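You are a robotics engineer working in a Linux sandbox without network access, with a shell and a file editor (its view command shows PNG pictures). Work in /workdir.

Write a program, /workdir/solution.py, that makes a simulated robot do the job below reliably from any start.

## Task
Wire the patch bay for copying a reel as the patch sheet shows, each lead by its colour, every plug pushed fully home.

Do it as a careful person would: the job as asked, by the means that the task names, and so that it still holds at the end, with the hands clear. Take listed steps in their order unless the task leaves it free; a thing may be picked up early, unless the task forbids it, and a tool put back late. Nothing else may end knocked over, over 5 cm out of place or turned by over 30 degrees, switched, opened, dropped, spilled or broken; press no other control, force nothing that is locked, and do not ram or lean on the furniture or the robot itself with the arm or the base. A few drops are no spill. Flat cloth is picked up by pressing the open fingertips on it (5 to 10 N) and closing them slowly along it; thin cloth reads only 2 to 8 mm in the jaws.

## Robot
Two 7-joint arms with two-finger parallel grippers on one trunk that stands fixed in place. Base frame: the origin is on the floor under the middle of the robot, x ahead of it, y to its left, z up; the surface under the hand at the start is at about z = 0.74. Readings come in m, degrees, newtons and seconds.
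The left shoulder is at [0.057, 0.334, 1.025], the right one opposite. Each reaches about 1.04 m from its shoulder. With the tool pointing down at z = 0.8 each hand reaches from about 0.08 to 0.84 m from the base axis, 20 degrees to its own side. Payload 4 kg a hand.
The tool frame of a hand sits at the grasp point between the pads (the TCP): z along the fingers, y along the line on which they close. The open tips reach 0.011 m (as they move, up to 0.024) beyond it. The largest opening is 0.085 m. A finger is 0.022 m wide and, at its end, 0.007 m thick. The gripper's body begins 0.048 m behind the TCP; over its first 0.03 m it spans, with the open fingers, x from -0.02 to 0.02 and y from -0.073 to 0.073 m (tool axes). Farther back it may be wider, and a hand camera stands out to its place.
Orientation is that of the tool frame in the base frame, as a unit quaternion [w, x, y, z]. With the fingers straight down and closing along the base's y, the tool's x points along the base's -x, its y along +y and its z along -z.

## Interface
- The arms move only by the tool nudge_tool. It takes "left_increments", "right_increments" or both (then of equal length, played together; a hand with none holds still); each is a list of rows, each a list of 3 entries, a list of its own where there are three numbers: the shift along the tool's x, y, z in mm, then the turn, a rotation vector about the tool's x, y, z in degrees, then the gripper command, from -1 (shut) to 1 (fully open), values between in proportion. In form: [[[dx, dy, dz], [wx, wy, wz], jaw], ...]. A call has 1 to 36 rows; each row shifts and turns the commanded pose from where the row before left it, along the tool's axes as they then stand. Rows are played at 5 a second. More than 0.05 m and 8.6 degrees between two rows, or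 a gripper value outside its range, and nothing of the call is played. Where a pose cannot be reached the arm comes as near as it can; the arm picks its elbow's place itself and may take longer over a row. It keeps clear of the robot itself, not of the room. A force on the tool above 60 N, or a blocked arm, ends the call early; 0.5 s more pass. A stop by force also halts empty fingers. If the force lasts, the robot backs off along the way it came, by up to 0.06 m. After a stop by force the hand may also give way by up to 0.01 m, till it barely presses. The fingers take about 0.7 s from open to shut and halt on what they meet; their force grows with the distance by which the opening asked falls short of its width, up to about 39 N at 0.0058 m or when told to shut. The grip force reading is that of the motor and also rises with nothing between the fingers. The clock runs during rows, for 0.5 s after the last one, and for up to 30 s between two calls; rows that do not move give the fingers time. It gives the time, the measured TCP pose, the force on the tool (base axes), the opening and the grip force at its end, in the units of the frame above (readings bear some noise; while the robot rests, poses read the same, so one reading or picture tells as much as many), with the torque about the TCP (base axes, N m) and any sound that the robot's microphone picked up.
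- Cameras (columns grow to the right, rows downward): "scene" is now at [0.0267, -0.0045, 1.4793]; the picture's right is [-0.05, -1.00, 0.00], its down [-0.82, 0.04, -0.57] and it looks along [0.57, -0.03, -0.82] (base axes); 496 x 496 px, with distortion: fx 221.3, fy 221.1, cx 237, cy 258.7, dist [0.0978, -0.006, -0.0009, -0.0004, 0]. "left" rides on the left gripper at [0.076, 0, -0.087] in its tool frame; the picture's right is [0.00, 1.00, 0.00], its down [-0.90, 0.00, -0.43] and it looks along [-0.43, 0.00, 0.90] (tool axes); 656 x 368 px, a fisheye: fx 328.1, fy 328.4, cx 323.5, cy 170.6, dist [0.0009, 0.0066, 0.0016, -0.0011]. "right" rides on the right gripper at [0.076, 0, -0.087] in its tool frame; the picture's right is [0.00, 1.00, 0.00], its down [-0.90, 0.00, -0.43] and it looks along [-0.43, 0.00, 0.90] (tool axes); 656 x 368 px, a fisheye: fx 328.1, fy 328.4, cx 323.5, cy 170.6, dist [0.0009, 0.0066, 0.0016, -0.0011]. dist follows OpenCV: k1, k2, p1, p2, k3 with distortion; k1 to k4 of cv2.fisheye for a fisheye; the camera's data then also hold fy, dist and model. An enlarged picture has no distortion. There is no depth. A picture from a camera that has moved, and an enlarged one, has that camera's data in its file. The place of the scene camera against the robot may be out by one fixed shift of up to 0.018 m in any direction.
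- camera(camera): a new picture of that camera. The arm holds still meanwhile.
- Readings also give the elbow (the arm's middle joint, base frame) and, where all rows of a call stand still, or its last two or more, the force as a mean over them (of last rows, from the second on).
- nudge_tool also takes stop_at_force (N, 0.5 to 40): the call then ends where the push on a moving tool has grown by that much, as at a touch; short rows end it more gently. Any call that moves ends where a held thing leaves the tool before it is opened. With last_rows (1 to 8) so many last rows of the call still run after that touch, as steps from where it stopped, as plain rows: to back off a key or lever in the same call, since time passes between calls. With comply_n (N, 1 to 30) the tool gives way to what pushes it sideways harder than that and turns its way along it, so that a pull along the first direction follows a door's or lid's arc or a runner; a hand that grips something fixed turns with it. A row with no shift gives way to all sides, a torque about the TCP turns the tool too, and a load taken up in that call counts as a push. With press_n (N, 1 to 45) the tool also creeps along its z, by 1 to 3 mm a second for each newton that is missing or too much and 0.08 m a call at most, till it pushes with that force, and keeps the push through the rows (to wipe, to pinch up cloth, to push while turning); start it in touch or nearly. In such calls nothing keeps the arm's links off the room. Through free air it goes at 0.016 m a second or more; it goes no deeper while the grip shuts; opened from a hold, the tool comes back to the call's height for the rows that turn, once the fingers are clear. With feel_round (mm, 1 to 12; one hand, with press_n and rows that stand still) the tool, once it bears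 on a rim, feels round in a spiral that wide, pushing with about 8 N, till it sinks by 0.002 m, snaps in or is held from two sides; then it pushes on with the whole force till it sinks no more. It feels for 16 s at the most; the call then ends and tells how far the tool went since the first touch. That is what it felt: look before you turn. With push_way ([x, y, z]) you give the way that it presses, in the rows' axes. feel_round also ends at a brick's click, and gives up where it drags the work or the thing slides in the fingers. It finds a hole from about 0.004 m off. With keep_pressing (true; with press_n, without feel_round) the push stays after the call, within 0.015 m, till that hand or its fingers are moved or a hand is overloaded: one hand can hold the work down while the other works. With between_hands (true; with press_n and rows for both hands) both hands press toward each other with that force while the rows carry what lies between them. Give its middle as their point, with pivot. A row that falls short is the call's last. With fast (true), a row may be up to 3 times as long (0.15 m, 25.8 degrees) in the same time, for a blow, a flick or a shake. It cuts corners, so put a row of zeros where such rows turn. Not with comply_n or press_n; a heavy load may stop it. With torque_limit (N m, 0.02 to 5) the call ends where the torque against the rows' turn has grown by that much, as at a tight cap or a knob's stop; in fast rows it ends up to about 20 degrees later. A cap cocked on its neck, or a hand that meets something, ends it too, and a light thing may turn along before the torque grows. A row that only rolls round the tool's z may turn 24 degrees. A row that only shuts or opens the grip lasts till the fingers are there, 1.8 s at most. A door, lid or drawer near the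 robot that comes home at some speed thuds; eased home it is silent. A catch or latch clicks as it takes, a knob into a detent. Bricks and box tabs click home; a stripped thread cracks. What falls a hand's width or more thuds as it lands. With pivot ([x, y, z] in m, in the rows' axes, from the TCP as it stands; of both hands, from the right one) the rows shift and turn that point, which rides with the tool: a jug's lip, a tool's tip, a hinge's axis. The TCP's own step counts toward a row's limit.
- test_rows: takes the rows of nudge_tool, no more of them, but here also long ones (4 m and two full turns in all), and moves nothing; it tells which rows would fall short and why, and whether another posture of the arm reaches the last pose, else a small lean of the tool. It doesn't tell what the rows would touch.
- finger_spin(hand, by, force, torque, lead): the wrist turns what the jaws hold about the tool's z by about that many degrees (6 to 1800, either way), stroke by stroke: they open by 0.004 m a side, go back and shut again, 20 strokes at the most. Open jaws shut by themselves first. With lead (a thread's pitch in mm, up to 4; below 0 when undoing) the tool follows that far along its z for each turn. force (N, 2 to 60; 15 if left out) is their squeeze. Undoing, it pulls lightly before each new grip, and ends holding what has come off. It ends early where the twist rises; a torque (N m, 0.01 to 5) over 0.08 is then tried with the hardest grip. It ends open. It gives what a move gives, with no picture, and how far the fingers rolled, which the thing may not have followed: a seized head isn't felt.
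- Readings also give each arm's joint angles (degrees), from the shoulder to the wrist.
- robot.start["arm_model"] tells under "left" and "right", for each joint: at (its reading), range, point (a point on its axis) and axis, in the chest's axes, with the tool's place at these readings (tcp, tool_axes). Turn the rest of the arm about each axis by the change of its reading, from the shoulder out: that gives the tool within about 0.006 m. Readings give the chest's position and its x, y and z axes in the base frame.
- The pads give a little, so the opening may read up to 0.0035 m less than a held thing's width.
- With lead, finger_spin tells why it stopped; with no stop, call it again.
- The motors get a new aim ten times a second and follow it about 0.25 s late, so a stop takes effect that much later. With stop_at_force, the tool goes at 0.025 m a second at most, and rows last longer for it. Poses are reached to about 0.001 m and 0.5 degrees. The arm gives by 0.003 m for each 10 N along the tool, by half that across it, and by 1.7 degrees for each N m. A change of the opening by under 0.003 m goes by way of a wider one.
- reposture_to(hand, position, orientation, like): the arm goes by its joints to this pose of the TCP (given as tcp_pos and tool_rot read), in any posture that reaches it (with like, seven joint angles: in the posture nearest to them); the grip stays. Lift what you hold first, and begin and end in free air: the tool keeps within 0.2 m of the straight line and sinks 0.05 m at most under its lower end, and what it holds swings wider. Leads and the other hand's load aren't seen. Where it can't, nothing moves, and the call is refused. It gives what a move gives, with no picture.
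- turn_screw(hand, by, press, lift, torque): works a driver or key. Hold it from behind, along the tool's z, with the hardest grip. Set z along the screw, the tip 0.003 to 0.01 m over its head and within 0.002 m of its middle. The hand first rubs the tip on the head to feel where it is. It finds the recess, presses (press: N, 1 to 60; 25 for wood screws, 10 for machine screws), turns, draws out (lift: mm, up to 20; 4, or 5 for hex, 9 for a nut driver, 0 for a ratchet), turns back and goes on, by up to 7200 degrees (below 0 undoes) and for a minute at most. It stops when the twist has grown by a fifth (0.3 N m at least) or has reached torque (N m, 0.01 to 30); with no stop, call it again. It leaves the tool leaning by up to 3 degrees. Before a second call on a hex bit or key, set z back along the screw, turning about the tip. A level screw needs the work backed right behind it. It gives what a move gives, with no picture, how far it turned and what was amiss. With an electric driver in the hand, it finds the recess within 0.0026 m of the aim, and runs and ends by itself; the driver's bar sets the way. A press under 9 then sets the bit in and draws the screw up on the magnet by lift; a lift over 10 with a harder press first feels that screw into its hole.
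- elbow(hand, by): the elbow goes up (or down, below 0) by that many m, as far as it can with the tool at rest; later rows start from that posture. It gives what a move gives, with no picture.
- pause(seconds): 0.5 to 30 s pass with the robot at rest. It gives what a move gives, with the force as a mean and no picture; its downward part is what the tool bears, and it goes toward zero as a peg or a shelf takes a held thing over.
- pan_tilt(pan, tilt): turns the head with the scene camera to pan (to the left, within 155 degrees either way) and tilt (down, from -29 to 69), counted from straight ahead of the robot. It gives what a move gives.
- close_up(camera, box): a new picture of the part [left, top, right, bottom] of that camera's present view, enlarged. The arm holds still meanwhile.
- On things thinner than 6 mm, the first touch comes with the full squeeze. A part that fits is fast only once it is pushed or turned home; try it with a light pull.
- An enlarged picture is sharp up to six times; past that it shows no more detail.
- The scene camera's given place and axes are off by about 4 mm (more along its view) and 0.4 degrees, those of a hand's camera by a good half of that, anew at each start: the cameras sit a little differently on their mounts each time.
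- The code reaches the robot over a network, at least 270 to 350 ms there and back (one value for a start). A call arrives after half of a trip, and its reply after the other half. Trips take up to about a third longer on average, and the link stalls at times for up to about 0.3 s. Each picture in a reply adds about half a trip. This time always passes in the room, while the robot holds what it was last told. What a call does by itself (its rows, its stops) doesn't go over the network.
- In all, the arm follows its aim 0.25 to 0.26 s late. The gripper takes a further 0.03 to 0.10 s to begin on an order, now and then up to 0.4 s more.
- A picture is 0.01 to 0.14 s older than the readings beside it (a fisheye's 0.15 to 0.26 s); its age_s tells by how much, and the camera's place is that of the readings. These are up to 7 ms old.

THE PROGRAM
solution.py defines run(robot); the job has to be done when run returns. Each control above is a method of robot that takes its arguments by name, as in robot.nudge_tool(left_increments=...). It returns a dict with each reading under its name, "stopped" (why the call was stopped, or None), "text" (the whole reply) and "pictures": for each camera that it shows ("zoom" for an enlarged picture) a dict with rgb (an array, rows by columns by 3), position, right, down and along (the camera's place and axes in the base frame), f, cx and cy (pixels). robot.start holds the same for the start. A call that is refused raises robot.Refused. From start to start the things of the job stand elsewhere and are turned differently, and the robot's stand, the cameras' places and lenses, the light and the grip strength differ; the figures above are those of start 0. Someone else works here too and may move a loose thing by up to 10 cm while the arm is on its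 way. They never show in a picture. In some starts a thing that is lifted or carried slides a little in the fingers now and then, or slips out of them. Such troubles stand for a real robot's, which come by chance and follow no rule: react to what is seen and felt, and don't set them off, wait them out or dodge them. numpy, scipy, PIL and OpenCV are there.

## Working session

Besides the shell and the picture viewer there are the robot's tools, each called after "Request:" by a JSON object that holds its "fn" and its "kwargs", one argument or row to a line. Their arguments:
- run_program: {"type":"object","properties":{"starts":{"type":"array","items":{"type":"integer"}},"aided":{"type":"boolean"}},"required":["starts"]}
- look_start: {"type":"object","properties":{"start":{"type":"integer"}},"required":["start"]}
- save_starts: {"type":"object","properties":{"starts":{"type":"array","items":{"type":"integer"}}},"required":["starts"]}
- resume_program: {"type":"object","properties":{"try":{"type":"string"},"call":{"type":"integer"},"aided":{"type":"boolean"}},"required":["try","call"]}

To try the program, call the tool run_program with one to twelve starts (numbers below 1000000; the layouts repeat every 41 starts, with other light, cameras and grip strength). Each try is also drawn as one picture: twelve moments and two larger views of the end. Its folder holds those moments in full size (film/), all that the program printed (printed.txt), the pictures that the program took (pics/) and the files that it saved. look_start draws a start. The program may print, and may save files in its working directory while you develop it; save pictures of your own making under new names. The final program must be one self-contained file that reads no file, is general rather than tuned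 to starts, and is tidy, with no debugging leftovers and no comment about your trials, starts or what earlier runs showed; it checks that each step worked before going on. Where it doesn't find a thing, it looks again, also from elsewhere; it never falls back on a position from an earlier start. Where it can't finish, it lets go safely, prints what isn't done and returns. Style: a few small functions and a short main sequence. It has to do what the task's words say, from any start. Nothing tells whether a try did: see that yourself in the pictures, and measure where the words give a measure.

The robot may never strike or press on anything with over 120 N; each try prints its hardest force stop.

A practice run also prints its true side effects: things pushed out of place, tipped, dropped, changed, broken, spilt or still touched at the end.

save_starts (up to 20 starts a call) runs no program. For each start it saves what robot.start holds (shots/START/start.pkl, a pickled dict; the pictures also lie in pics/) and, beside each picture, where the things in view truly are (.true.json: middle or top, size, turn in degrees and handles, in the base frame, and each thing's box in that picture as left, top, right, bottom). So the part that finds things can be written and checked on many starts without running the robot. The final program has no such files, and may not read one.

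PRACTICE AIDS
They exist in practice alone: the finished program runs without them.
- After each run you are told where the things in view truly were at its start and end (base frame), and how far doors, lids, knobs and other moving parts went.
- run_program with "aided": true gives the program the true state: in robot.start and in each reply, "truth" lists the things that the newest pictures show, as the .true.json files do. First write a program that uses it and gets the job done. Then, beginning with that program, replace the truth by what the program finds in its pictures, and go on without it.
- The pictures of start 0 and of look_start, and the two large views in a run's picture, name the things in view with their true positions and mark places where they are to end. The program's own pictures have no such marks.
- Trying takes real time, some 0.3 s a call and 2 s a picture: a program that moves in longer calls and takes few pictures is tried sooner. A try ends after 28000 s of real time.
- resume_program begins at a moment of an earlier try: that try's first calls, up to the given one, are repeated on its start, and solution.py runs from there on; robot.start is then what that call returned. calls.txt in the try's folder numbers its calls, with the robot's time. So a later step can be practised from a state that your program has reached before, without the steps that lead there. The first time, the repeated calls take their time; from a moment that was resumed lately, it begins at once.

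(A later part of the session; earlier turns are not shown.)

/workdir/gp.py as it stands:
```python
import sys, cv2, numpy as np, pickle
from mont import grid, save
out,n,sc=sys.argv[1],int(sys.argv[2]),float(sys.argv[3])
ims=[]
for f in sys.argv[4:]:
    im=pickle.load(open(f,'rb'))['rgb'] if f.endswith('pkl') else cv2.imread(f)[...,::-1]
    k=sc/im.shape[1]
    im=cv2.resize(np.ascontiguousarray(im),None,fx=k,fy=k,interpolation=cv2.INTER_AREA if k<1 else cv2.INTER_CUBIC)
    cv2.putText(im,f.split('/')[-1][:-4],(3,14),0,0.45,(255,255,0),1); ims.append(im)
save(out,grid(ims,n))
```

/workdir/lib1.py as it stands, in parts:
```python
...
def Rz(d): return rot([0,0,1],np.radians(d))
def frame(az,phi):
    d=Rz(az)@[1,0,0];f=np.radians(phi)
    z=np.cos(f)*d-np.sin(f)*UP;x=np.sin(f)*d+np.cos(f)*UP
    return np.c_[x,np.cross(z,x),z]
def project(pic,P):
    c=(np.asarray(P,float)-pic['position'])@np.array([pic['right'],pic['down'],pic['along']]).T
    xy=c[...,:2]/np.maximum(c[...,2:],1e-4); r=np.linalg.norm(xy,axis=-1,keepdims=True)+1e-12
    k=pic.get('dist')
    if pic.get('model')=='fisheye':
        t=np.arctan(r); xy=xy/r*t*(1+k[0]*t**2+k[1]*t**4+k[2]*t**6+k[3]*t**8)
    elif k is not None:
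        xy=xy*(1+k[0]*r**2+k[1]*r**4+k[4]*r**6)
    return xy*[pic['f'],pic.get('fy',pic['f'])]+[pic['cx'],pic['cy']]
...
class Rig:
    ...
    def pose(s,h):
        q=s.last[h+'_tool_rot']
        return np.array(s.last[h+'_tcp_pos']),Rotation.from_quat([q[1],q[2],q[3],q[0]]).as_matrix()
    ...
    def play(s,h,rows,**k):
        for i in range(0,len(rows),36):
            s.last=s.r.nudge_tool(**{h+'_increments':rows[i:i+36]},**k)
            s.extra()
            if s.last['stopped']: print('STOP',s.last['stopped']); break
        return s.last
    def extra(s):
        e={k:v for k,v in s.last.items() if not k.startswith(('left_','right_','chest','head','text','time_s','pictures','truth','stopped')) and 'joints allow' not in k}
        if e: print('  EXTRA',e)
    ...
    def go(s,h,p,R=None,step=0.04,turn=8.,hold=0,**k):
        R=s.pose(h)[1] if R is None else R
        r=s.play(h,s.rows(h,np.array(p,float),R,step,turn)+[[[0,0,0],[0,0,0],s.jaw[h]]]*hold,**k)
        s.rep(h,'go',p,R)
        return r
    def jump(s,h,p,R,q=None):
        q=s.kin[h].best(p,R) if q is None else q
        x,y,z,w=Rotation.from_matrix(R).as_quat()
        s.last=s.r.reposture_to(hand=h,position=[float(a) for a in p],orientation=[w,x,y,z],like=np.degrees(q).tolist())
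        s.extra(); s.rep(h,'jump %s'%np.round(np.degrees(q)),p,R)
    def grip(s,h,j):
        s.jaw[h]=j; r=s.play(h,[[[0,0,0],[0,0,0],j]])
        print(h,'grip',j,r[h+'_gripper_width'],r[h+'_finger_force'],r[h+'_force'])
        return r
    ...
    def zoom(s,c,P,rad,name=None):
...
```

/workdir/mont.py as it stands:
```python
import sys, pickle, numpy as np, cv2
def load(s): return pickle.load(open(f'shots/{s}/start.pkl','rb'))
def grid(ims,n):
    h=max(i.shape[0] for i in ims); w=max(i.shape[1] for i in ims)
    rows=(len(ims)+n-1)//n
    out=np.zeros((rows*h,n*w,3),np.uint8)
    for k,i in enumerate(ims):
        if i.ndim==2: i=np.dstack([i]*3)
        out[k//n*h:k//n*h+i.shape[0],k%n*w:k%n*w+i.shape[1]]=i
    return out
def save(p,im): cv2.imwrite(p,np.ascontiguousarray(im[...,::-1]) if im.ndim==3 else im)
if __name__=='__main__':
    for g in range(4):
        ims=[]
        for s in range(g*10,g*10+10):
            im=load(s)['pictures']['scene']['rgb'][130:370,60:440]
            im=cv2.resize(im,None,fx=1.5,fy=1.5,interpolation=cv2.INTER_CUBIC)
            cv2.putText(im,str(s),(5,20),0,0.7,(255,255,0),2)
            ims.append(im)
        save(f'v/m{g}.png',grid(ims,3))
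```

View /workdir/v/a.png

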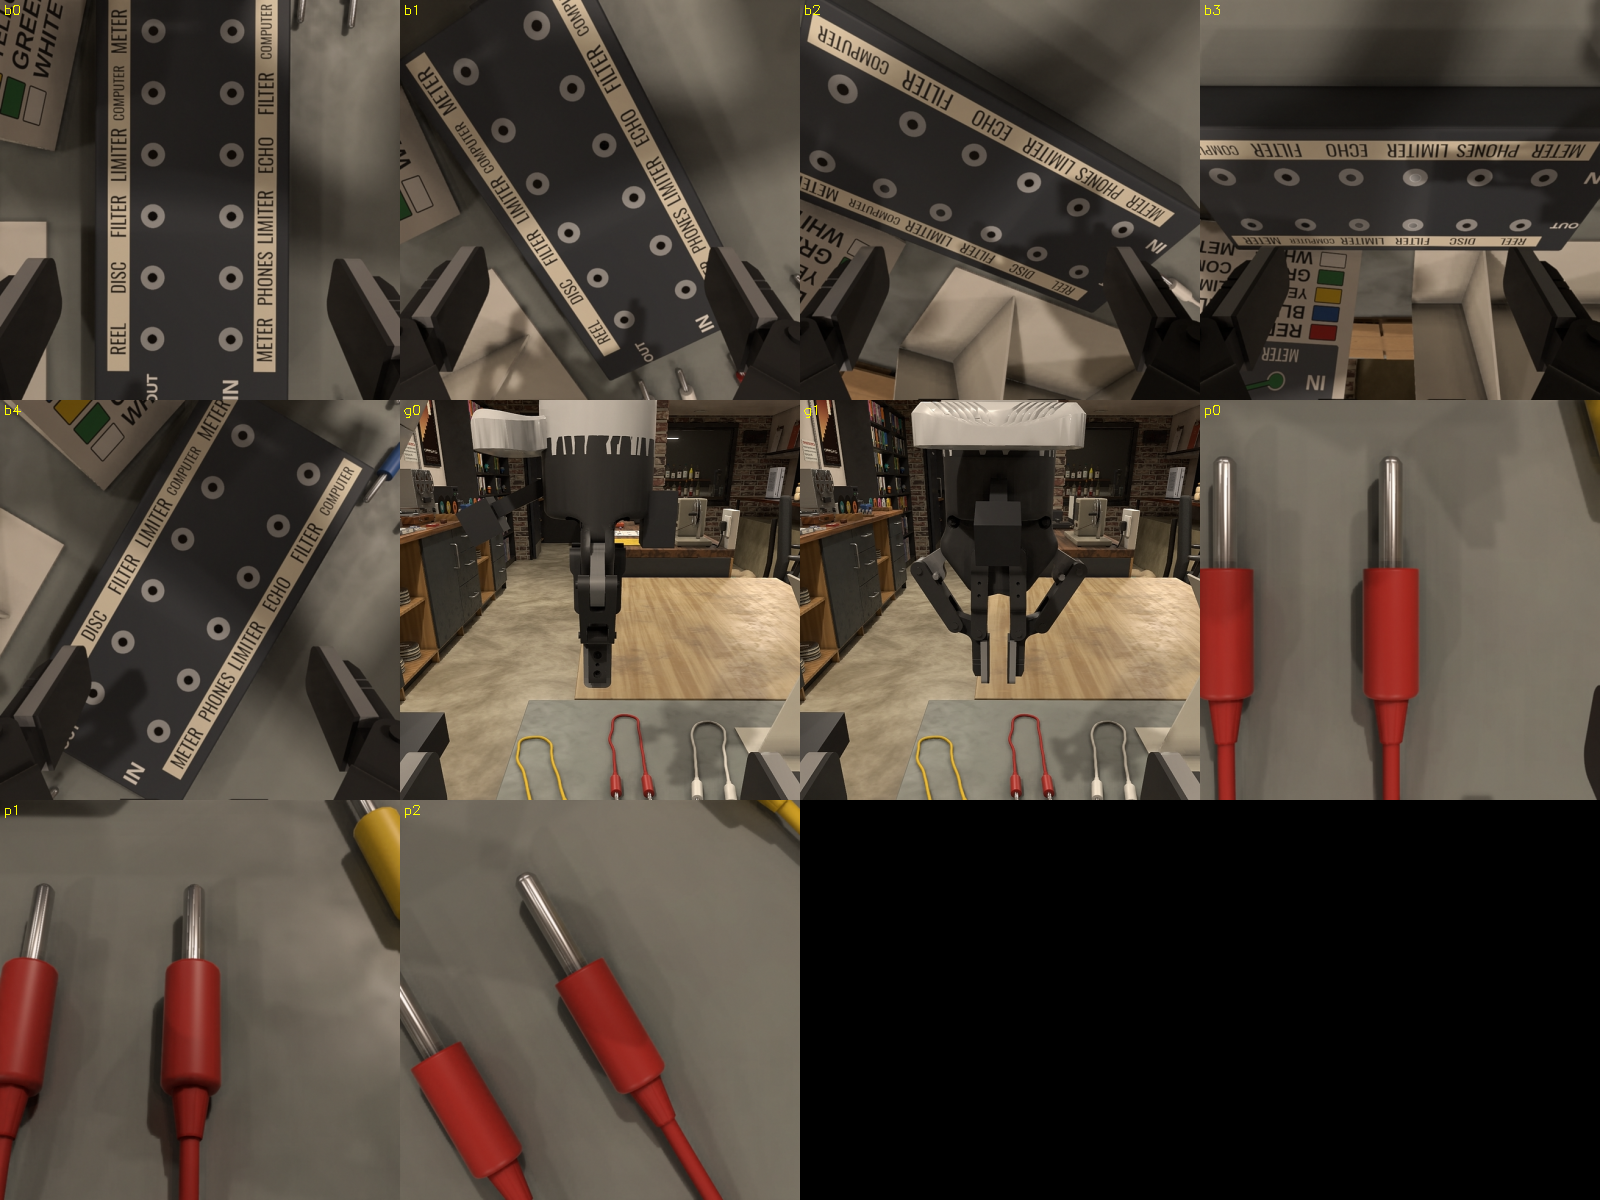

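```bash
cd /workdir; cat > m1.py <<'E'
from lib1 import *
from mont import grid, save
L=lambda n: pickle.load(open(f'runs/005_start0/{n}.pkl','rb'))
def ortho(pic,o,u,v,ur,vr,res):
    a=np.arange(ur[0],ur[1],res);b=np.arange(vr[0],vr[1],res)
    P=o+a[None,:,None]*u+b[:,None,None]*v
    uv=project(pic,P).astype(np.float32)
    return cv2.remap(pic['rgb'],uv[...,0],uv[...,1],cv2.INTER_CUBIC)
def gridlines(im,ur,vr,res,step):
    im=im.copy()
    for a in np.arange(np.ceil(ur[0]/step)*step,ur[1],step):
        x=int(round((a-ur[0])/res)); im[::4,min(x,im.shape[1]-1)]=(0,255,255); cv2.putText(im,'%d'%round(a*1000),(x+1,10),0,0.35,(255,255,0))
    for a in np.arange(np.ceil(vr[0]/step)*step,vr[1],step):
        y=int(round((a-vr[0])/res)); im[min(y,im.shape[0]-1),::4]=(0,255,255); cv2.putText(im,'%d'%round(a*1000),(0,y-1),0,0.35,(255,255,0))
    return im
if __name__=='__main__':
    ims=[]
    for n,k in (('g0',0),('g1',1)):
        z=L(n);p,R=z['poses']['left']
        ur=(-.1,.11);vr=(-.19,.04)
        im=ortho(z,p,R[:,k],R[:,2],ur,vr,.00035); im=(255*(im/255)**.5).astype(np.uint8)
        ims.append(gridlines(im,ur,vr,.00035,.02))
    z=L('p0');ur=(-.015,.015);vr=(-.045,.05)
    ims.append(gridlines(ortho(z,np.array([.473,.236,.7475]),np.array([1,0,0]),np.array([0,1,0]),ur,vr,.00015),ur,vr,.00015,.005))
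    save('v/a.png',np.hstack([np.pad(i,((0,660-i.shape[0]),(0,0),(0,0))) for i in ims]))
    from scipy.optimize import least_squares
    def rings(z):
        g=cv2.GaussianBlur(z['rgb'].mean(2),(0,0),0.7); out=[]
        for th in (85,):
            n,lab,st,c=cv2.connectedComponentsWithStats((g>th).astype(np.uint8))
            for i in range(1,n):
                if 300<st[i,4]<2000 and st[i,0]>0 and st[i,1]>0:
                    cs,_=cv2.findContours((lab==i).astype(np.uint8),cv2.RETR_EXTERNAL,cv2.CHAIN_APPROX_NONE)
                    e=cv2.fitEllipse(cs[0]); 
                    if abs(cv2.contourArea(cs[0])/(np.pi*e[1][0]*e[1][1]/4)-1)<0.015: out.append(e)
        return out
    def sockets(x): return np.array([x[:3]+Rz(x[3])@[(0.5-r)*x[5],(2.5-c)*x[4],0] for r in (0,1) for c in range(6)])
    x0=np.array([.553,-.025,.79,0,.045,.06]);obs=[]
    for n in ('b0','b1','b2','b3','b4'):
        z=L(n);uv=project(z,sockets(x0))
        for e in rings(z):
            d=np.linalg.norm(uv-e[0],axis=1)
            if d.min()<35: obs.append((z,d.argmin(),np.array(e[0]),e[1]))
    def res(x,cal):
        S=sockets(x);o=[]
        for z,i,uv,_ in obs:
            if cal:
                C=np.c_[z['right'],z['down'],z['along']];C2=C@Rotation.from_rotvec(x[9:12]).as_matrix()
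                z=dict(z,position=z['position']+C@x[6:9],right=C2[:,0],down=C2[:,1],along=C2[:,2])
            o.append(project(z,S[i])-uv)
        return np.r_[np.concatenate(o),x[6:9]/.002*.3,x[9:]/.004*.3]
    for cal in (0,1):
        r=least_squares(res,np.r_[x0,np.zeros(6)],args=(cal,),loss='soft_l1',f_scale=.5);print(len(obs),np.round(r.x,5),np.sqrt(np.mean(r.fun**2)),np.median(abs(r.fun)))
    z=obs[0][0];print(obs[0][3],(z['position'][2]-r.x[2])/z['f'])
E
python3 m1.py
```

```text
19 [ 0.55606 -0.04188  0.78695 -0.27705  0.04679  0.05985  0.       0.
  0.       0.       0.       0.     ] 0.8839220021594785 0.28608958613509117
19 [ 5.5453e-01 -4.1110e-02  7.8963e-01 -4.2887e-01  4.6480e-02  5.9290e-02
  2.8200e-03  1.3900e-03 -7.1000e-04  1.9300e-03 -4.3000e-03  3.8900e-03] 0.2663239925843915 0.14232994832226176
(38.213645935058594, 38.42903137207031) 0.0004602735003848308
```

View /workdir/v/a.png

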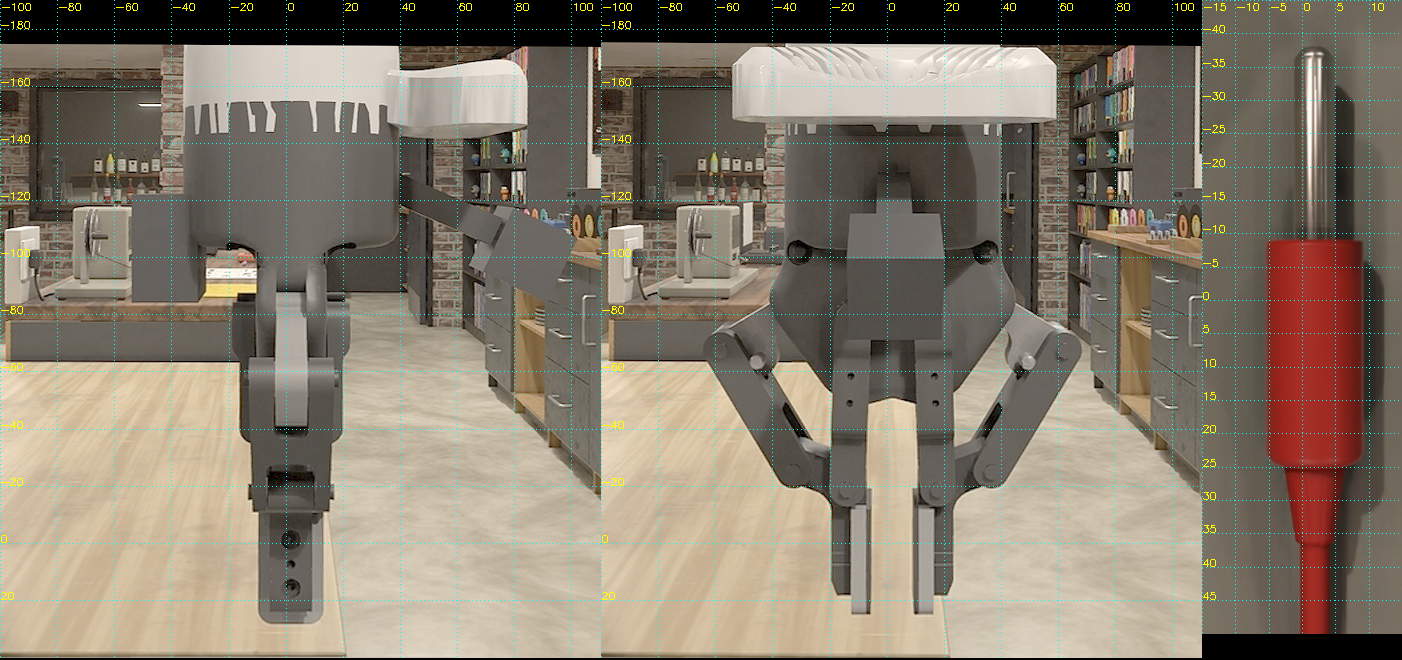

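```bash
cd /workdir; cat lib1.py > solution.py; cat >> solution.py <<'E'
def sockets(x): return np.array([x[:3]+Rz(x[3])@[(0.5-r)*x[5],(2.5-c)*x[4],0] for r in (0,1) for c in range(6)])
def run(robot):
    g=Rig(robot)
    S=sockets(np.array([.5545,-.0411,.7896,-.43,.0465,.0593]))
    g.go('right',[0.4,-0.4,1.05])
    R=frame(90,0)
    g.jump('right',np.array([0.56,-0.27,0.93]),frame(95,0))
    phi=30;R=frame(-90,phi);d=np.array([0,-1.,0]);F=np.array([.473,.228,.7475])
    G=F-0.0293*d;G[2]=0.74+0.022
    g.jaw['left']=-1+2*32/85
    g.jump('left',G+[0,0,0.1],R);g.grip('left',g.jaw['left'])
    g.go('left',G+[0,0,0.02],R,hold=2)
    g.zoom('left',F,0.05,'a0')
    g.go('left',G-[0,0,0.006],R,step=0.002,stop_at_force=3)
    print(g.last['text'])
    p,_=g.pose('left')
    g.go('left',p+[0,0,0.001],R,hold=2)
    g.grip('left',-1)
    p,R=g.pose('left'); tip=R.T@(F+0.03*d-p);print('tip',tip)
    g.zoom('left',F,0.05,'a1')
    g.go('left',p+[0,0,0.1],R,step=0.02,hold=2)
    g.zoom('left',g.pose('left')[0]+R@tip-0.03*d,0.05,'a2')
    g.zoom('scene',[0.52,0.15,0.8],0.25,'a3')
    R2=frame(-135,90+phi)
    g.go('left',S[0]+[0,0,0.06]-R2@tip,R2,step=0.02,turn=6,hold=2)
    g.zoom('scene',[0.52,0.15,0.8],0.25,'a4')
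    g.go('left',S[0]+[0,0,0.005]-R2@tip,R2,step=0.02,hold=2)
    g.zoom('left',S[0]+[0,0,0.03],0.05,'a5')
    g.zoom('right',S[0]+[0,0,0.03],0.05,'a6')
    g.go('left',S[0]+[0,0,-0.035]-R2@tip,R2,step=0.002,stop_at_force=5)
    print('depth',S[0]-(g.pose('left')[0]+g.pose('left')[1]@tip))
    g.zoom('left',S[0]+[0,0,0.03],0.05,'a7')
    g.zoom('right',S[0]+[0,0,0.03],0.05,'a8')
E
```

```text
(no output)
```

Request:
{"fn": "run_program", "kwargs": {
  "starts": [0],
  "aided": true
}}

```text
start 0: the program ran to its end; ended at 36 s after 22 calls; force stops 0; side effects: dub plug red out is still touched; picture: runs/006_start0/film.png
truly, at the start (base frame, m): patch lead middle [0.495, 0.366, 0.743]; jack plug middle [0.473, 0.236, 0.747], turned 165.0 degrees; jack plug middle [0.517, 0.236, 0.747], turned 107.0 degrees; patch lead middle [0.424, -0.348, 0.743]; jack plug middle [0.415, -0.217, 0.747], turned 53.0 degrees; jack plug middle [0.459, -0.221, 0.747], turned 155.0 degrees; patch lead middle [0.359, 0.299, 0.743]; jack plug middle [0.372, 0.169, 0.747], turned 161.0 degrees; jack plug middle [0.415, 0.18, 0.747], turned 178.0 degrees; patch lead middle [0.512, -0.442, 0.743]; jack plug middle [0.485, -0.314, 0.747], turned 169.0 degrees; jack plug middle [0.529, -0.312, 0.747], turned 90.0 degrees; patch lead middle [0.627, 0.348, 0.743]; jack plug middle [0.582, 0.225, 0.747], turned 71.0 degrees; jack plug middle [0.625, 0.218, 0.747], turned 153.0 degrees; patch sheet middle [0.728, -0.297, 0.873], turned -102.0 degrees
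truly, at the end (base frame, m): patch lead middle [0.659, 0.111, 0.843]; jack plug middle [0.586, 0.073, 0.828], turned -137.0 degrees; jack plug middle [0.547, 0.149, 0.752], turned -104.0 degrees; patch lead middle [0.424, -0.348, 0.743]; jack plug middle [0.415, -0.217, 0.747], turned 53.0 degrees; jack plug middle [0.459, -0.221, 0.747], turned 155.0 degrees; patch lead middle [0.359, 0.299, 0.743]; jack plug middle [0.372, 0.169, 0.747], turned 161.0 degrees; jack plug middle [0.415, 0.18, 0.747], turned 178.0 degrees; patch lead middle [0.512, -0.442, 0.743]; jack plug middle [0.485, -0.314, 0.747], turned 169.0 degrees; jack plug middle [0.529, -0.312, 0.747], turned 90.0 degrees; patch lead middle [0.627, 0.348, 0.743]; jack plug middle [0.582, 0.225, 0.747], turned 145.0 degrees; jack plug middle [0.625, 0.218, 0.747], turned 141.0 degrees; patch sheet middle [0.728, -0.297, 0.873], turned -102.0 degrees
 -0.4, 0.2] T [-0.01, 0.03, 0.03] w 0.0317 J [-63  88 -68 102  23  46  93] t 14.5
STOP stopped in row 13 (left hand): the force on the tool changed by as much as was asked; the commanded pose now lies on the row's line, as far along as the tool got
left go [0.473  0.2573 0.756 ] err [ 1.2 -0.1  5.1] deg [-0.3  0.   0.1] F [0.2, 0.3, 0.8] T [0.02, 0.01, 0.02] w 0.0317 J [-63  90 -66 100  24  46  94] t 18.6
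time_s: 18.6
left_tcp_pos: [0.4742, 0.2572, 0.7611]
left_tool_rot: [0.355, 0.612, -0.611, 0.355]
left_force: [0.2, 0.3, 0.8]
left_wrist_torque: [0.02, 0.01, 0.02]
left_gripper_width: 0.0317
left_finger_force: 0.0
left_joint angles: [-62.6, 89.8, -66.4, 100.4, 23.9, 45.9, 94.5]
left_elbow: [0.2445, 0.7083, 1.0336]
right_tcp_pos: [0.5604, -0.2703, 0.9298]
right_tool_rot: [-0.52, 0.478, 0.522, 0.479]
right_force: [0.9, 0.4, -0.2]
right_wrist_torque: [0.02, 0.01, -0.02]
right_gripper_width: 0.0852
right_finger_force: 0.0
right_joint angles: [-52.5, 88.0, -65.5, 72.7, -14.7, 78.1, 113.4]
right_elbow: [0.3086, -0.6696, 1.0454]
left joints allow a turn about the tool's z of: [110.0, -350.0]
chest position: [0.0, 0.0001, 1.0247]
chest axes: [[1.0, 0.0, 0.0], [0.0, 1.0, 0.0], [0.0, 0.0, 1.0]]
head pan, tilt: [-3.1, 55.2]
stopped in row 13 (left hand): the force on the tool changed by as much as was asked; the commanded pose now lies on the row's line, as far along as the tool got
left go [0.4742 0.2572 0.7621] err [ 0.   0.  -0.9] deg [-0.2  0.   0.2] F [0.3, 0.5, 0.7] T [0.0, 0.0, 0.03] w 0.0317 J [-63  90 -66 100  24  46  94] t 20.0
left grip -1 0.015 38.5 [0.8, 0.4, 2.2]
tip [0.01698356 0.00158415 0.05860622]
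left go [0.4744 0.2572 0.8623] err [ 1.4 -1.2 -2.3] deg [-0.2 -0.1 -0.4] F [-0.5, 0.7, -0.3] T [0.0, 0.01, -0.02] w 0.015 J [-64  80 -74 103  18  50  89] t 24.1
left go [0.5758 0.0635 0.9088] err [-0.5  4.   1.3] deg [0.2 0.1 0.4] F [-0.3, -0.3, -0.1] T [-0.03, -0.01, -0.02] w 0.015 J [ 22  48 -39  77  60  78  60] t 30.1
left go [0.5758 0.0635 0.8538] err [-2.   0.2 -1.3] deg [ 0.   0.  -0.2] F [-0.3, -0.1, -1.3] T [0.06, 0.03, -0.05] w 0.015 J [ 23  53 -38  81  64  73  55] t 32.3
STOP stopped in row 5 (left hand): the force on the tool changed by as much as was asked; the commanded pose now lies on the row's line, as far along as the tool got
left go [0.5758 0.0635 0.8138] err [-0.  -1.1 35.3] deg [ 0.2 -0.  -0.2] F [-0.3, -0.5, 1.1] T [0.01, 0.0, 0.02] w 0.015 J [ 23  53 -37  80  64  73  55] t 35.1
depth [-2.92272854e-05  9.33461268e-04 -2.90906653e-04]
```

```bash
cd /workdir; python3 gp.py v/a.png 3 480 $(find runs/006_start0 -name '*.pkl' | sort); head -8 runs/006_start0/printed.txt
```

```text
right go [ 0.4  -0.4   1.05] err [ 0.1 -2.2  1.4] deg [ 0.1 -0.1  0. ] F [0.4, -0.7, 0.2] T [0.02, -0.01, 0.0] w 0.0852 J [-66  16 -68  98  15  77 176] t 2.3
right jump [-53.  88. -66.  73. -14.  78. 113.] [ 0.56 -0.27  0.93] err [ 0.5 -0.3 -0.6] deg [ 0.1 -0.1 -0.1] F [0.3, -0.3, 0.8] T [-0.02, -0.01, -0.02] w 0.0852 J [-52  88 -66  73 -15  78 113] t 6.7
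left jump [-64.  80. -74. 103.  18.  50.  88.] [0.473  0.2573 0.862 ] err [-0.1  0.4  0.2] deg [ 0.1  0.1 -0.3] F [0.0, 0.3, -0.9] T [0.0, 0.01, -0.02] w 0.0851 J [-64  80 -74 103  18  50  88] t 11.1
left grip -0.24705882352941178 0.0317 0.0 [0.7, -0.2, 0.1]
left go [0.473  0.2573 0.782 ] err [-0.8 -0.2 -1.4] deg [ 0.1 -0.3  0.2] F [0.3, -0.4, 0.2] T [-0.01, 0.03, 0.03] w 0.0317 J [-63  88 -68 102  23  46  93] t 14.5
STOP stopped in row 13 (left hand): the force on the tool changed by as much as was asked; the commanded pose now lies on the row's line, as far along as the tool got
left go [0.473  0.2573 0.756 ] err [ 1.2 -0.1  5.1] deg [-0.3  0.   0.1] F [0.2, 0.3, 0.8] T [0.02, 0.01, 0.02] w 0.0317 J [-63  90 -66 100  24  46  94] t 18.6
time_s: 18.6
```

View /workdir/v/a.png

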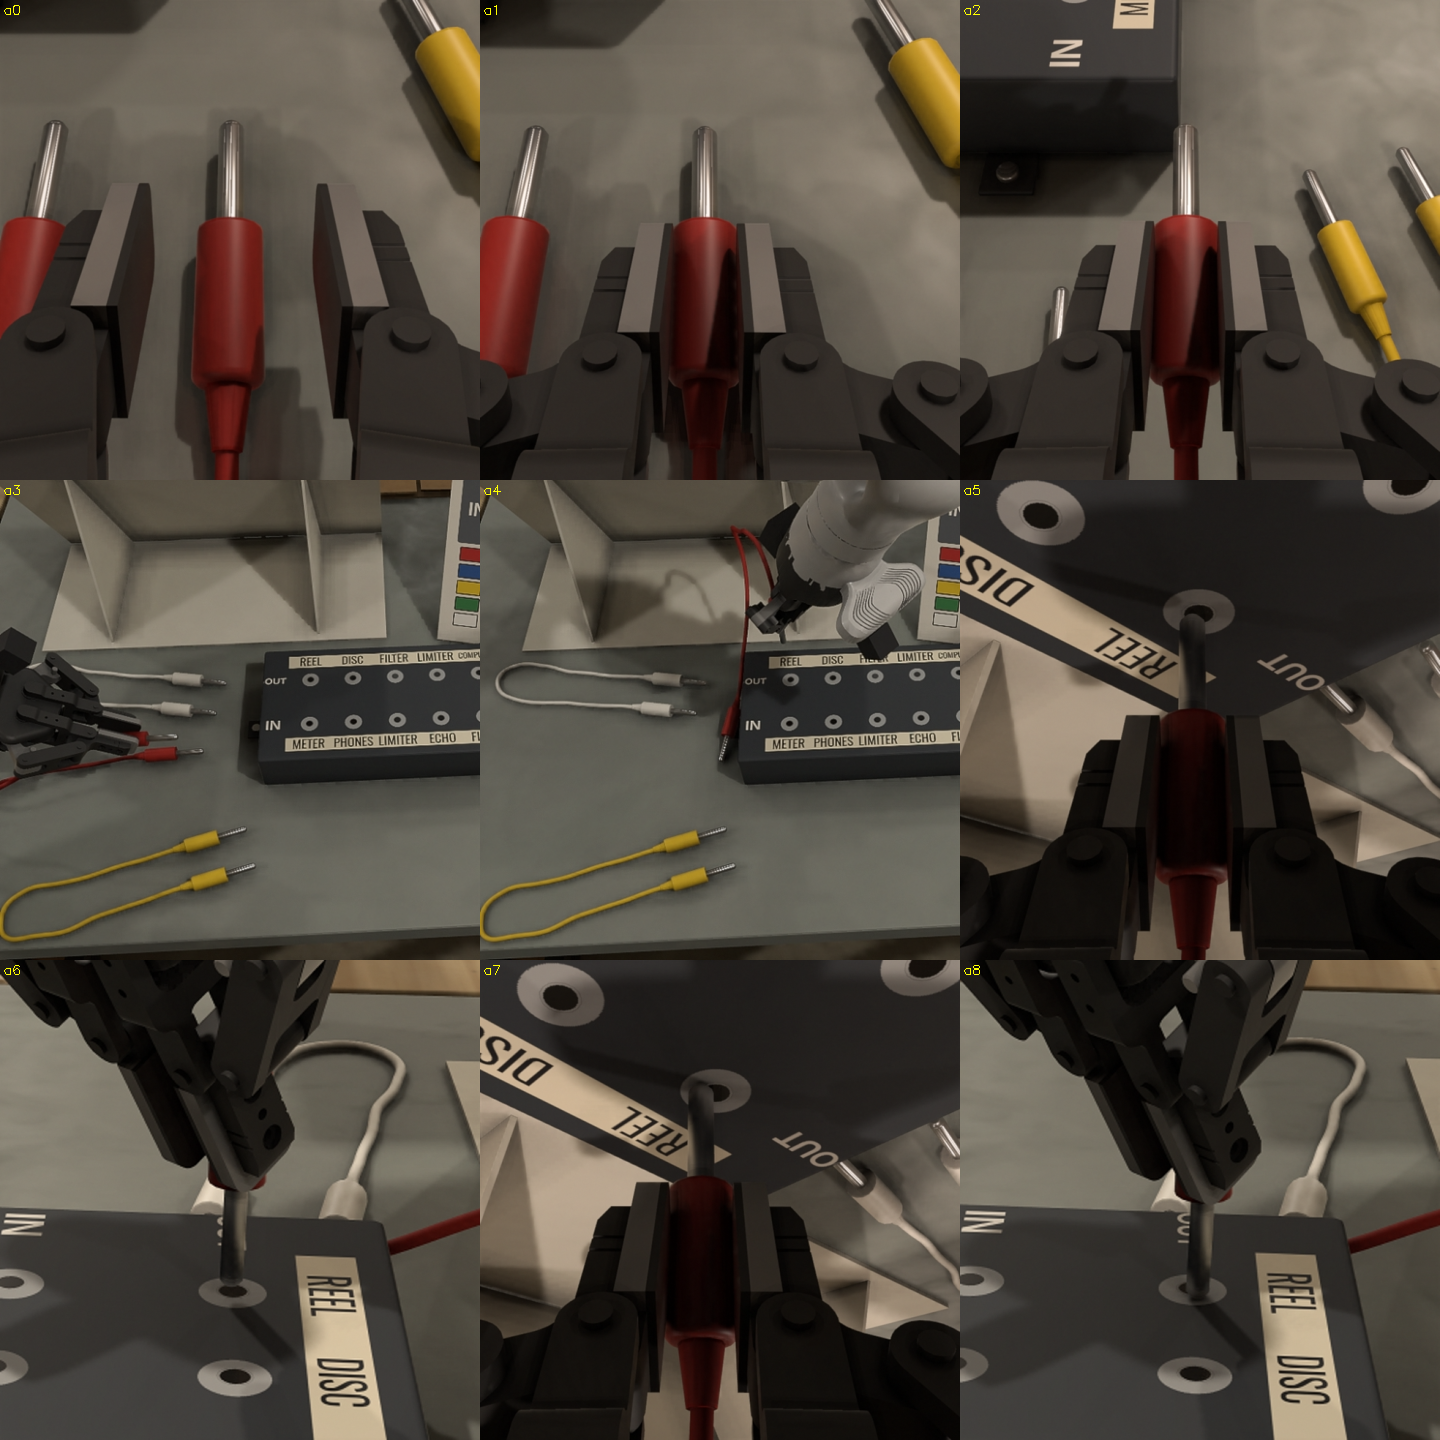

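```bash
cd /workdir; cat lib1.py > solution.py; cat >> solution.py <<'E'
def sockets(x): return np.array([x[:3]+Rz(x[3])@[(0.5-r)*x[5],(2.5-c)*x[4],0] for r in (0,1) for c in range(6)])
def run(robot):
    g=Rig(robot); print(robot.start.keys())
    g.last=robot.pause(seconds=0.5)
    S=sockets(np.array([.5545,-.0411,.7896,-.43,.0465,.0593]))
    g.jaw['left']=-1;tip=np.array([0.017,0,0.0586])
    def T(s):
        p,R=g.pose('left'); print(s,np.round((p+R@tip-S[0])*1000,1),g.last['left_force'],g.last['left_wrist_torque'],g.last['time_s'])
    def shift(v,n=1,**k):
        R=g.pose('left')[1]; g.play('left',[[(R.T@v/n).tolist(),[0,0,0],g.jaw['left']]]*n,**k); T(str(v))
    T('start')
    shift([0,0,4]);shift([0,0,0]);shift([0,0,0]);shift([1,0,0]);shift([1,0,0]);shift([-1,0,0]);shift([-1,0,0]);shift([0,.5,0]);shift([0,-.5,0]);shift([0,0,0],5)
    shift([0,0,-3])
    R=g.pose('left')[1]
    g.play('left',[[[0,0,0],[0,0,0],-1]]*5,press_n=10,feel_round=5,push_way=(R.T@[0,0,-1]).tolist());T('feel')
    g.zoom('right',S[0]+[0,0,0.03],0.05,'a0')
    for i in range(4):
        shift([0,0,-2]);
    g.zoom('right',S[0]+[0,0,0.03],0.05,'a1')
    g.zoom('left',S[0]+[0,0,0.03],0.05,'a2')
E
```

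```text
(no output)
```

Request:
{"fn": "resume_program", "kwargs": {
  "try": "006_start0",
  "call": 22,
  "aided": true
}}

```text
start 0: the program ran to its end; ended at 72 s after 20 calls; force stops 0; side effects: dub plug red out is still touched; picture: runs/007_start0/film.png
truly, at the start (base frame, m): patch lead middle [0.495, 0.366, 0.743]; jack plug middle [0.473, 0.236, 0.747], turned 165.0 degrees; jack plug middle [0.517, 0.236, 0.747], turned 107.0 degrees; patch lead middle [0.424, -0.348, 0.743]; jack plug middle [0.415, -0.217, 0.747], turned 53.0 degrees; jack plug middle [0.459, -0.221, 0.747], turned 155.0 degrees; patch lead middle [0.359, 0.299, 0.743]; jack plug middle [0.372, 0.169, 0.747], turned 161.0 degrees; jack plug middle [0.415, 0.18, 0.747], turned 178.0 degrees; patch lead middle [0.512, -0.442, 0.743]; jack plug middle [0.485, -0.314, 0.747], turned 169.0 degrees; jack plug middle [0.529, -0.312, 0.747], turned 90.0 degrees; patch lead middle [0.627, 0.348, 0.743]; jack plug middle [0.582, 0.225, 0.747], turned 71.0 degrees; jack plug middle [0.625, 0.218, 0.747], turned 153.0 degrees; patch sheet middle [0.728, -0.297, 0.873], turned -102.0 degrees
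truly, at the end (base frame, m): patch lead middle [0.672, 0.129, 0.806]; jack plug middle [0.583, 0.074, 0.819], turned -134.0 degrees; jack plug middle [0.548, 0.159, 0.748], turned -116.0 degrees; patch lead middle [0.424, -0.348, 0.743]; jack plug middle [0.415, -0.217, 0.747], turned 53.0 degrees; jack plug middle [0.459, -0.221, 0.747], turned 155.0 degrees; patch lead middle [0.359, 0.299, 0.743]; jack plug middle [0.372, 0.169, 0.747], turned 161.0 degrees; jack plug middle [0.415, 0.18, 0.747], turned 178.0 degrees; patch lead middle [0.512, -0.442, 0.743]; jack plug middle [0.485, -0.314, 0.747], turned 169.0 degrees; jack plug middle [0.529, -0.312, 0.747], turned 90.0 degrees; patch lead middle [0.627, 0.348, 0.743]; jack plug middle [0.582, 0.225, 0.747], turned 145.0 degrees; jack plug middle [0.625, 0.218, 0.747], turned 141.0 degrees; patch sheet middle [0.728, -0.297, 0.873], turned -102.0 degrees
dict_keys(['stopped', 'text', 'time_s', 'left_tcp_pos', 'left_tool_rot', 'left_force', 'left_wrist_torque', 'left_gripper_width', 'left_finger_force', 'left_joint angles', 'left_elbow', 'right_tcp_pos', 'right_tool_rot', 'right_force', 'right_wrist_torque', 'right_gripper_width', 'right_finger_force', 'right_joint angles', 'right_elbow', 'chest position', 'chest axes', 'head pan, tilt', '7.46 times; it has an f, cx and cy of its own', 'truth', 'pictures', 'arm_model'])
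start [ 1.  -1.9  0.1] [-0.8, 0.2, 0.7] [0.01, -0.01, 0.05] 37.3
[0, 0, 4] [ 1.1 -1.8  4.2] [-0.2, 0.3, -0.5] [-0.01, 0.04, -0.01] 38.4
[0, 0, 0] [ 0.9 -2.1  4.2] [0.2, 0.7, -0.6] [0.02, -0.01, -0.02] 39.4
[0, 0, 0] [ 0.9 -2.1  4.3] [-0.3, 0.9, 0.4] [-0.02, 0.02, 0.04] 40.4
[1, 0, 0] [ 1.7 -3.5  4.1] [0.8, -0.2, -0.3] [-0.02, 0.0, -0.01] 41.4
[1, 0, 0] [ 3.  -3.5  4.1] [0.4, -0.2, 0.2] [0.01, -0.01, 0.01] 42.4
[-1, 0, 0] [ 2.6 -3.4  4.8] [-0.7, 0.6, -0.7] [-0.02, 0.01, 0.03] 43.4
[-1, 0, 0] [ 1.7 -3.3  3.9] [0.1, 0.7, -0.9] [0.01, 0.01, -0.01] 44.4
[0, 0.5, 0] [ 0.8 -2.   3.6] [0.1, -0.9, -0.3] [-0.03, 0.02, 0.0] 45.4
[0, -0.5, 0] [ 0.8 -3.4  4.7] [-0.1, 0.6, -0.5] [-0.01, 0.01, 0.02] 46.4
[0, 0, 0] [ 0.8 -3.1  4.6] [0.1, 0.4, -0.7] [-0.02, 0.0, 0.01] 48.2
[0, 0, -3] [ 0.7 -3.   1.5] [-0.8, 1.0, -0.2] [0.0, 0.0, 0.03] 49.2
  EXTRA {'the left tool went since the first touch': [-0.0046, 0.0002, -0.0064]}
feel [-3.2 -3.9 -6.5] [4.3, -1.4, 8.5] [-0.15, -0.18, 0.03] 66.8
[0, 0, -2] [-3.2 -3.6 -6.7] [3.9, -0.9, 8.5] [-0.06, -0.17, 0.02] 68.3
[0, 0, -2] [-2.1 -2.5 -7.5] [3.2, 1.0, 10.9] [-0.05, -0.13, 0.02] 69.3
[0, 0, -2] [-0.6 -0.8 -9.5] [4.6, 2.6, 11.3] [0.01, -0.17, 0.0] 70.4
[0, 0, -2] [  0.2   0.1 -10.2] [5.7, 2.4, 12.7] [0.04, -0.18, 0.01] 71.4
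```

```bash
cd /workdir; python3 gp.py v/a.png 3 480 $(find runs/007_start0 -name '*.pkl' | sort)
```

```text
(no output)
```

View /workdir/v/a.png

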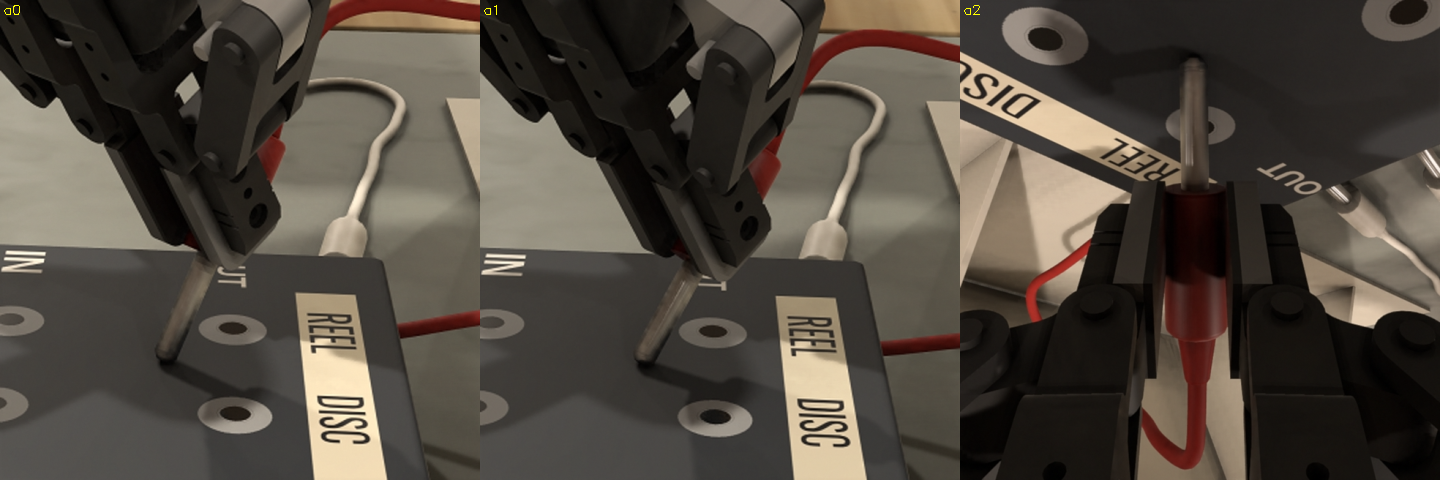

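```bash
cd /workdir; cat > m2.py <<'E'
from lib1 import *
from scipy.optimize import least_squares
from scipy.ndimage import map_coordinates
L=lambda n: pickle.load(open(f'runs/005_start0/{n}.pkl','rb'))
def sockets(x): return np.array([x[:3]+Rz(x[3])@[(0.5-r)*x[5],(2.5-c)*x[4],0] for r in (0,1) for c in range(6)])
def sample(im,uv):
    uv=uv.astype(np.float32); s=uv.shape[:-1]
    return map_coordinates(im,[uv[...,1],uv[...,0]],order=1,cval=np.nan)
def ring(pic,g,c,r0=0.00875,sgn=-1):
    a=np.linspace(0,2*np.pi,48,endpoint=False);e=np.c_[np.cos(a),np.sin(a),0*a]
    for w in (.004,.002,.001):
        r=r0+np.linspace(-w,w,41)
        v=sample(g,project(pic,c+e[:,None]*r[None,:,None]))
        if np.isnan(v).any(): return None
        d=sgn*np.gradient(v,axis=1); k=d.argmax(1)
        wt=np.clip(d-0.4*d.max(1,keepdims=True),0,None)*(abs(r[None]-r[k][:,None])<.0008)
        rr=(wt*r).sum(1)/(wt.sum(1)+1e-9)
        A=np.c_[e[:,:2],np.ones(48)];ok=np.ones(48,bool)
        for it in range(4):
            s=np.linalg.lstsq(A[ok],rr[ok],rcond=None)[0];res=abs(A@s-rr);ok=res<=max(2.5*np.median(res),5e-5)
        c=c+[s[0],s[1],0]
    return c,s[2],np.median(res),ok.mean()
x=np.array([.5545,-.0411,.7896,-.43,.0465,.0593,0,0,0,0,0,0])
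def fix(z,x):
    C=np.c_[z['right'],z['down'],z['along']];C2=C@Rotation.from_rotvec(x[9:12]).as_matrix()
    return dict(z,position=z['position']+C@x[6:9],right=C2[:,0],down=C2[:,1],along=C2[:,2])
for off in (0,0.5,-0.5):
  for r0,sg in ((.00875,-1),(.0033,1)):
    obs=[];rs=[]
    xx=x.copy();xx[6:]=[2.82e-03,1.39e-03,-7.1e-04,1.93e-03,-4.3e-03,3.89e-03]
    for n in ('b0','b1','b2','b3','b4'):
        z=L(n);z['cx']+=off;z['cy']+=off;g=cv2.GaussianBlur(z['rgb'].astype(np.float32).mean(2),(0,0),0.7)
        for i,c in enumerate(sockets(x)):
            o=ring(fix(z,xx),g,c,r0,sg)
            if o and o[2]<1e-4 and abs(o[1]-r0)<6e-4: obs.append((z,i,project(fix(z,xx),o[0])));rs.append(o[1])
    def res(x):
        S=sockets(x)
        return np.r_[np.concatenate([project(fix(z,x),S[i])-uv for z,i,uv in obs]),x[6:9]/.002*.1,x[9:]/.004*.1]
    r=least_squares(res,x,loss='soft_l1',f_scale=.3,x_scale='jac');print(off,len(obs),np.round(r.x*1000,2),np.sqrt(np.mean(r.fun**2)).round(3),np.median(rs))
    print('   sd',np.round(np.sqrt(np.diag(np.linalg.inv(r.jac.T@r.jac)))*np.sqrt(np.mean(r.fun**2))*1000,2))
E
python3 -c "import numpy; numpy.set_printoptions(suppress=True,linewidth=200); exec(open('m2.py').read())"
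```

```text
0 60 [ 554.62  -41.35  789.84 -416.1    47.26   60.27    3.35    0.58   -5.29   -0.89   -5.93    2.93] 0.249 0.009043049997412362
   sd [ 0.07  0.06  0.16 85.17  0.14  0.18  0.22  0.22  0.79  0.7   0.76  1.42]
0 60 [ 554.67  -41.32  790.19 -414.51   47.24   60.34    3.33    0.56   -5.21   -0.89   -5.91    2.84] 0.257 0.0035167753222239222
   sd [ 0.07  0.06  0.17 88.95  0.15  0.19  0.22  0.23  0.84  0.72  0.79  1.49]
0.5 60 [ 554.62  -41.35  789.83 -444.04   47.28   60.29    3.58    0.8    -5.42   -0.98   -5.9     3.35] 0.256 0.009040485605246375
   sd [ 0.07  0.06  0.16 88.93  0.14  0.19  0.22  0.23  0.81  0.72  0.79  1.49]
0.5 60 [ 554.68  -41.32  790.17 -446.64   47.27   60.37    3.56    0.77   -5.37   -1.02   -5.89    3.34] 0.265 0.003516654888453157
   sd [ 0.07  0.07  0.17 93.82  0.15  0.2   0.23  0.23  0.87  0.75  0.83  1.57]
-0.5 60 [ 554.62  -41.35  789.84 -387.51   47.24   60.24    3.12    0.35   -5.16   -0.82   -5.95    2.5 ] 0.244 0.00904678290969838
   sd [ 0.06  0.06  0.16 82.5   0.14  0.18  0.21  0.21  0.77  0.68  0.74  1.37]
-0.5 60 [ 554.67  -41.32  790.2  -388.06   47.22   60.31    3.1     0.36   -5.09   -0.76   -5.93    2.44] 0.253 0.00351850312415445
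   sd [ 0.07  0.06  0.16 86.37  0.15  0.19  0.22  0.22  0.83  0.7   0.77  1.44]
```

```bash
cd /workdir; cat >> lib1.py <<'E'
def sockets(x): return np.array([x[:3]+Rz(x[3])@[(0.5-r)*x[5],(2.5-c)*x[4],0] for r in (0,1) for c in range(6)])
np.set_printoptions(suppress=True,linewidth=200)
E
cat lib1.py > solution.py; cat >> solution.py <<'E'
def run(robot):
    g=Rig(robot)
    g.last=robot.pause(seconds=0.5)
    S=sockets(np.array([.5546,-.04135,.79,-.41,.047,.06]))
    g.jaw['left']=-1;tip=np.array([0.017,0,0.0586])
    def P():
        p,R=g.pose('left'); return (p+R@tip-S[0])*1000
    def T(s):
        print(s,np.round(P(),1),g.last['left_force'],g.last['left_wrist_torque'],g.last['time_s'],(g.last['stopped'] or '')[:20])
    def shift(v,n=1,**k):
        R=g.pose('left')[1]; g.last=robot.nudge_tool(left_increments=[[(R.T@v/n).tolist(),[0,0,0],g.jaw['left']]]*n,**k); g.extra()
    T('start')
    u=Rz(-135)@[1,0,0];v=Rz(-135)@[0,1,0]
    for off in [0*u,u,-u,v,-v,2*u,-2*u,2*v,-2*v,3*u,-3*u]:
        shift(np.array([0,0,6-P()[2]]),2)
        for z in (4,3,2.5,2):
            e=off+[0,0,z]-P()
            if z<3 and np.hypot(*e[:2])<0.3: break
            shift(e)
        T('at %s'%np.round(off,1))
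        shift(np.array([0,0,-8.]),8,stop_at_force=3);T('    ->')
E
```

```text
(no output)
```

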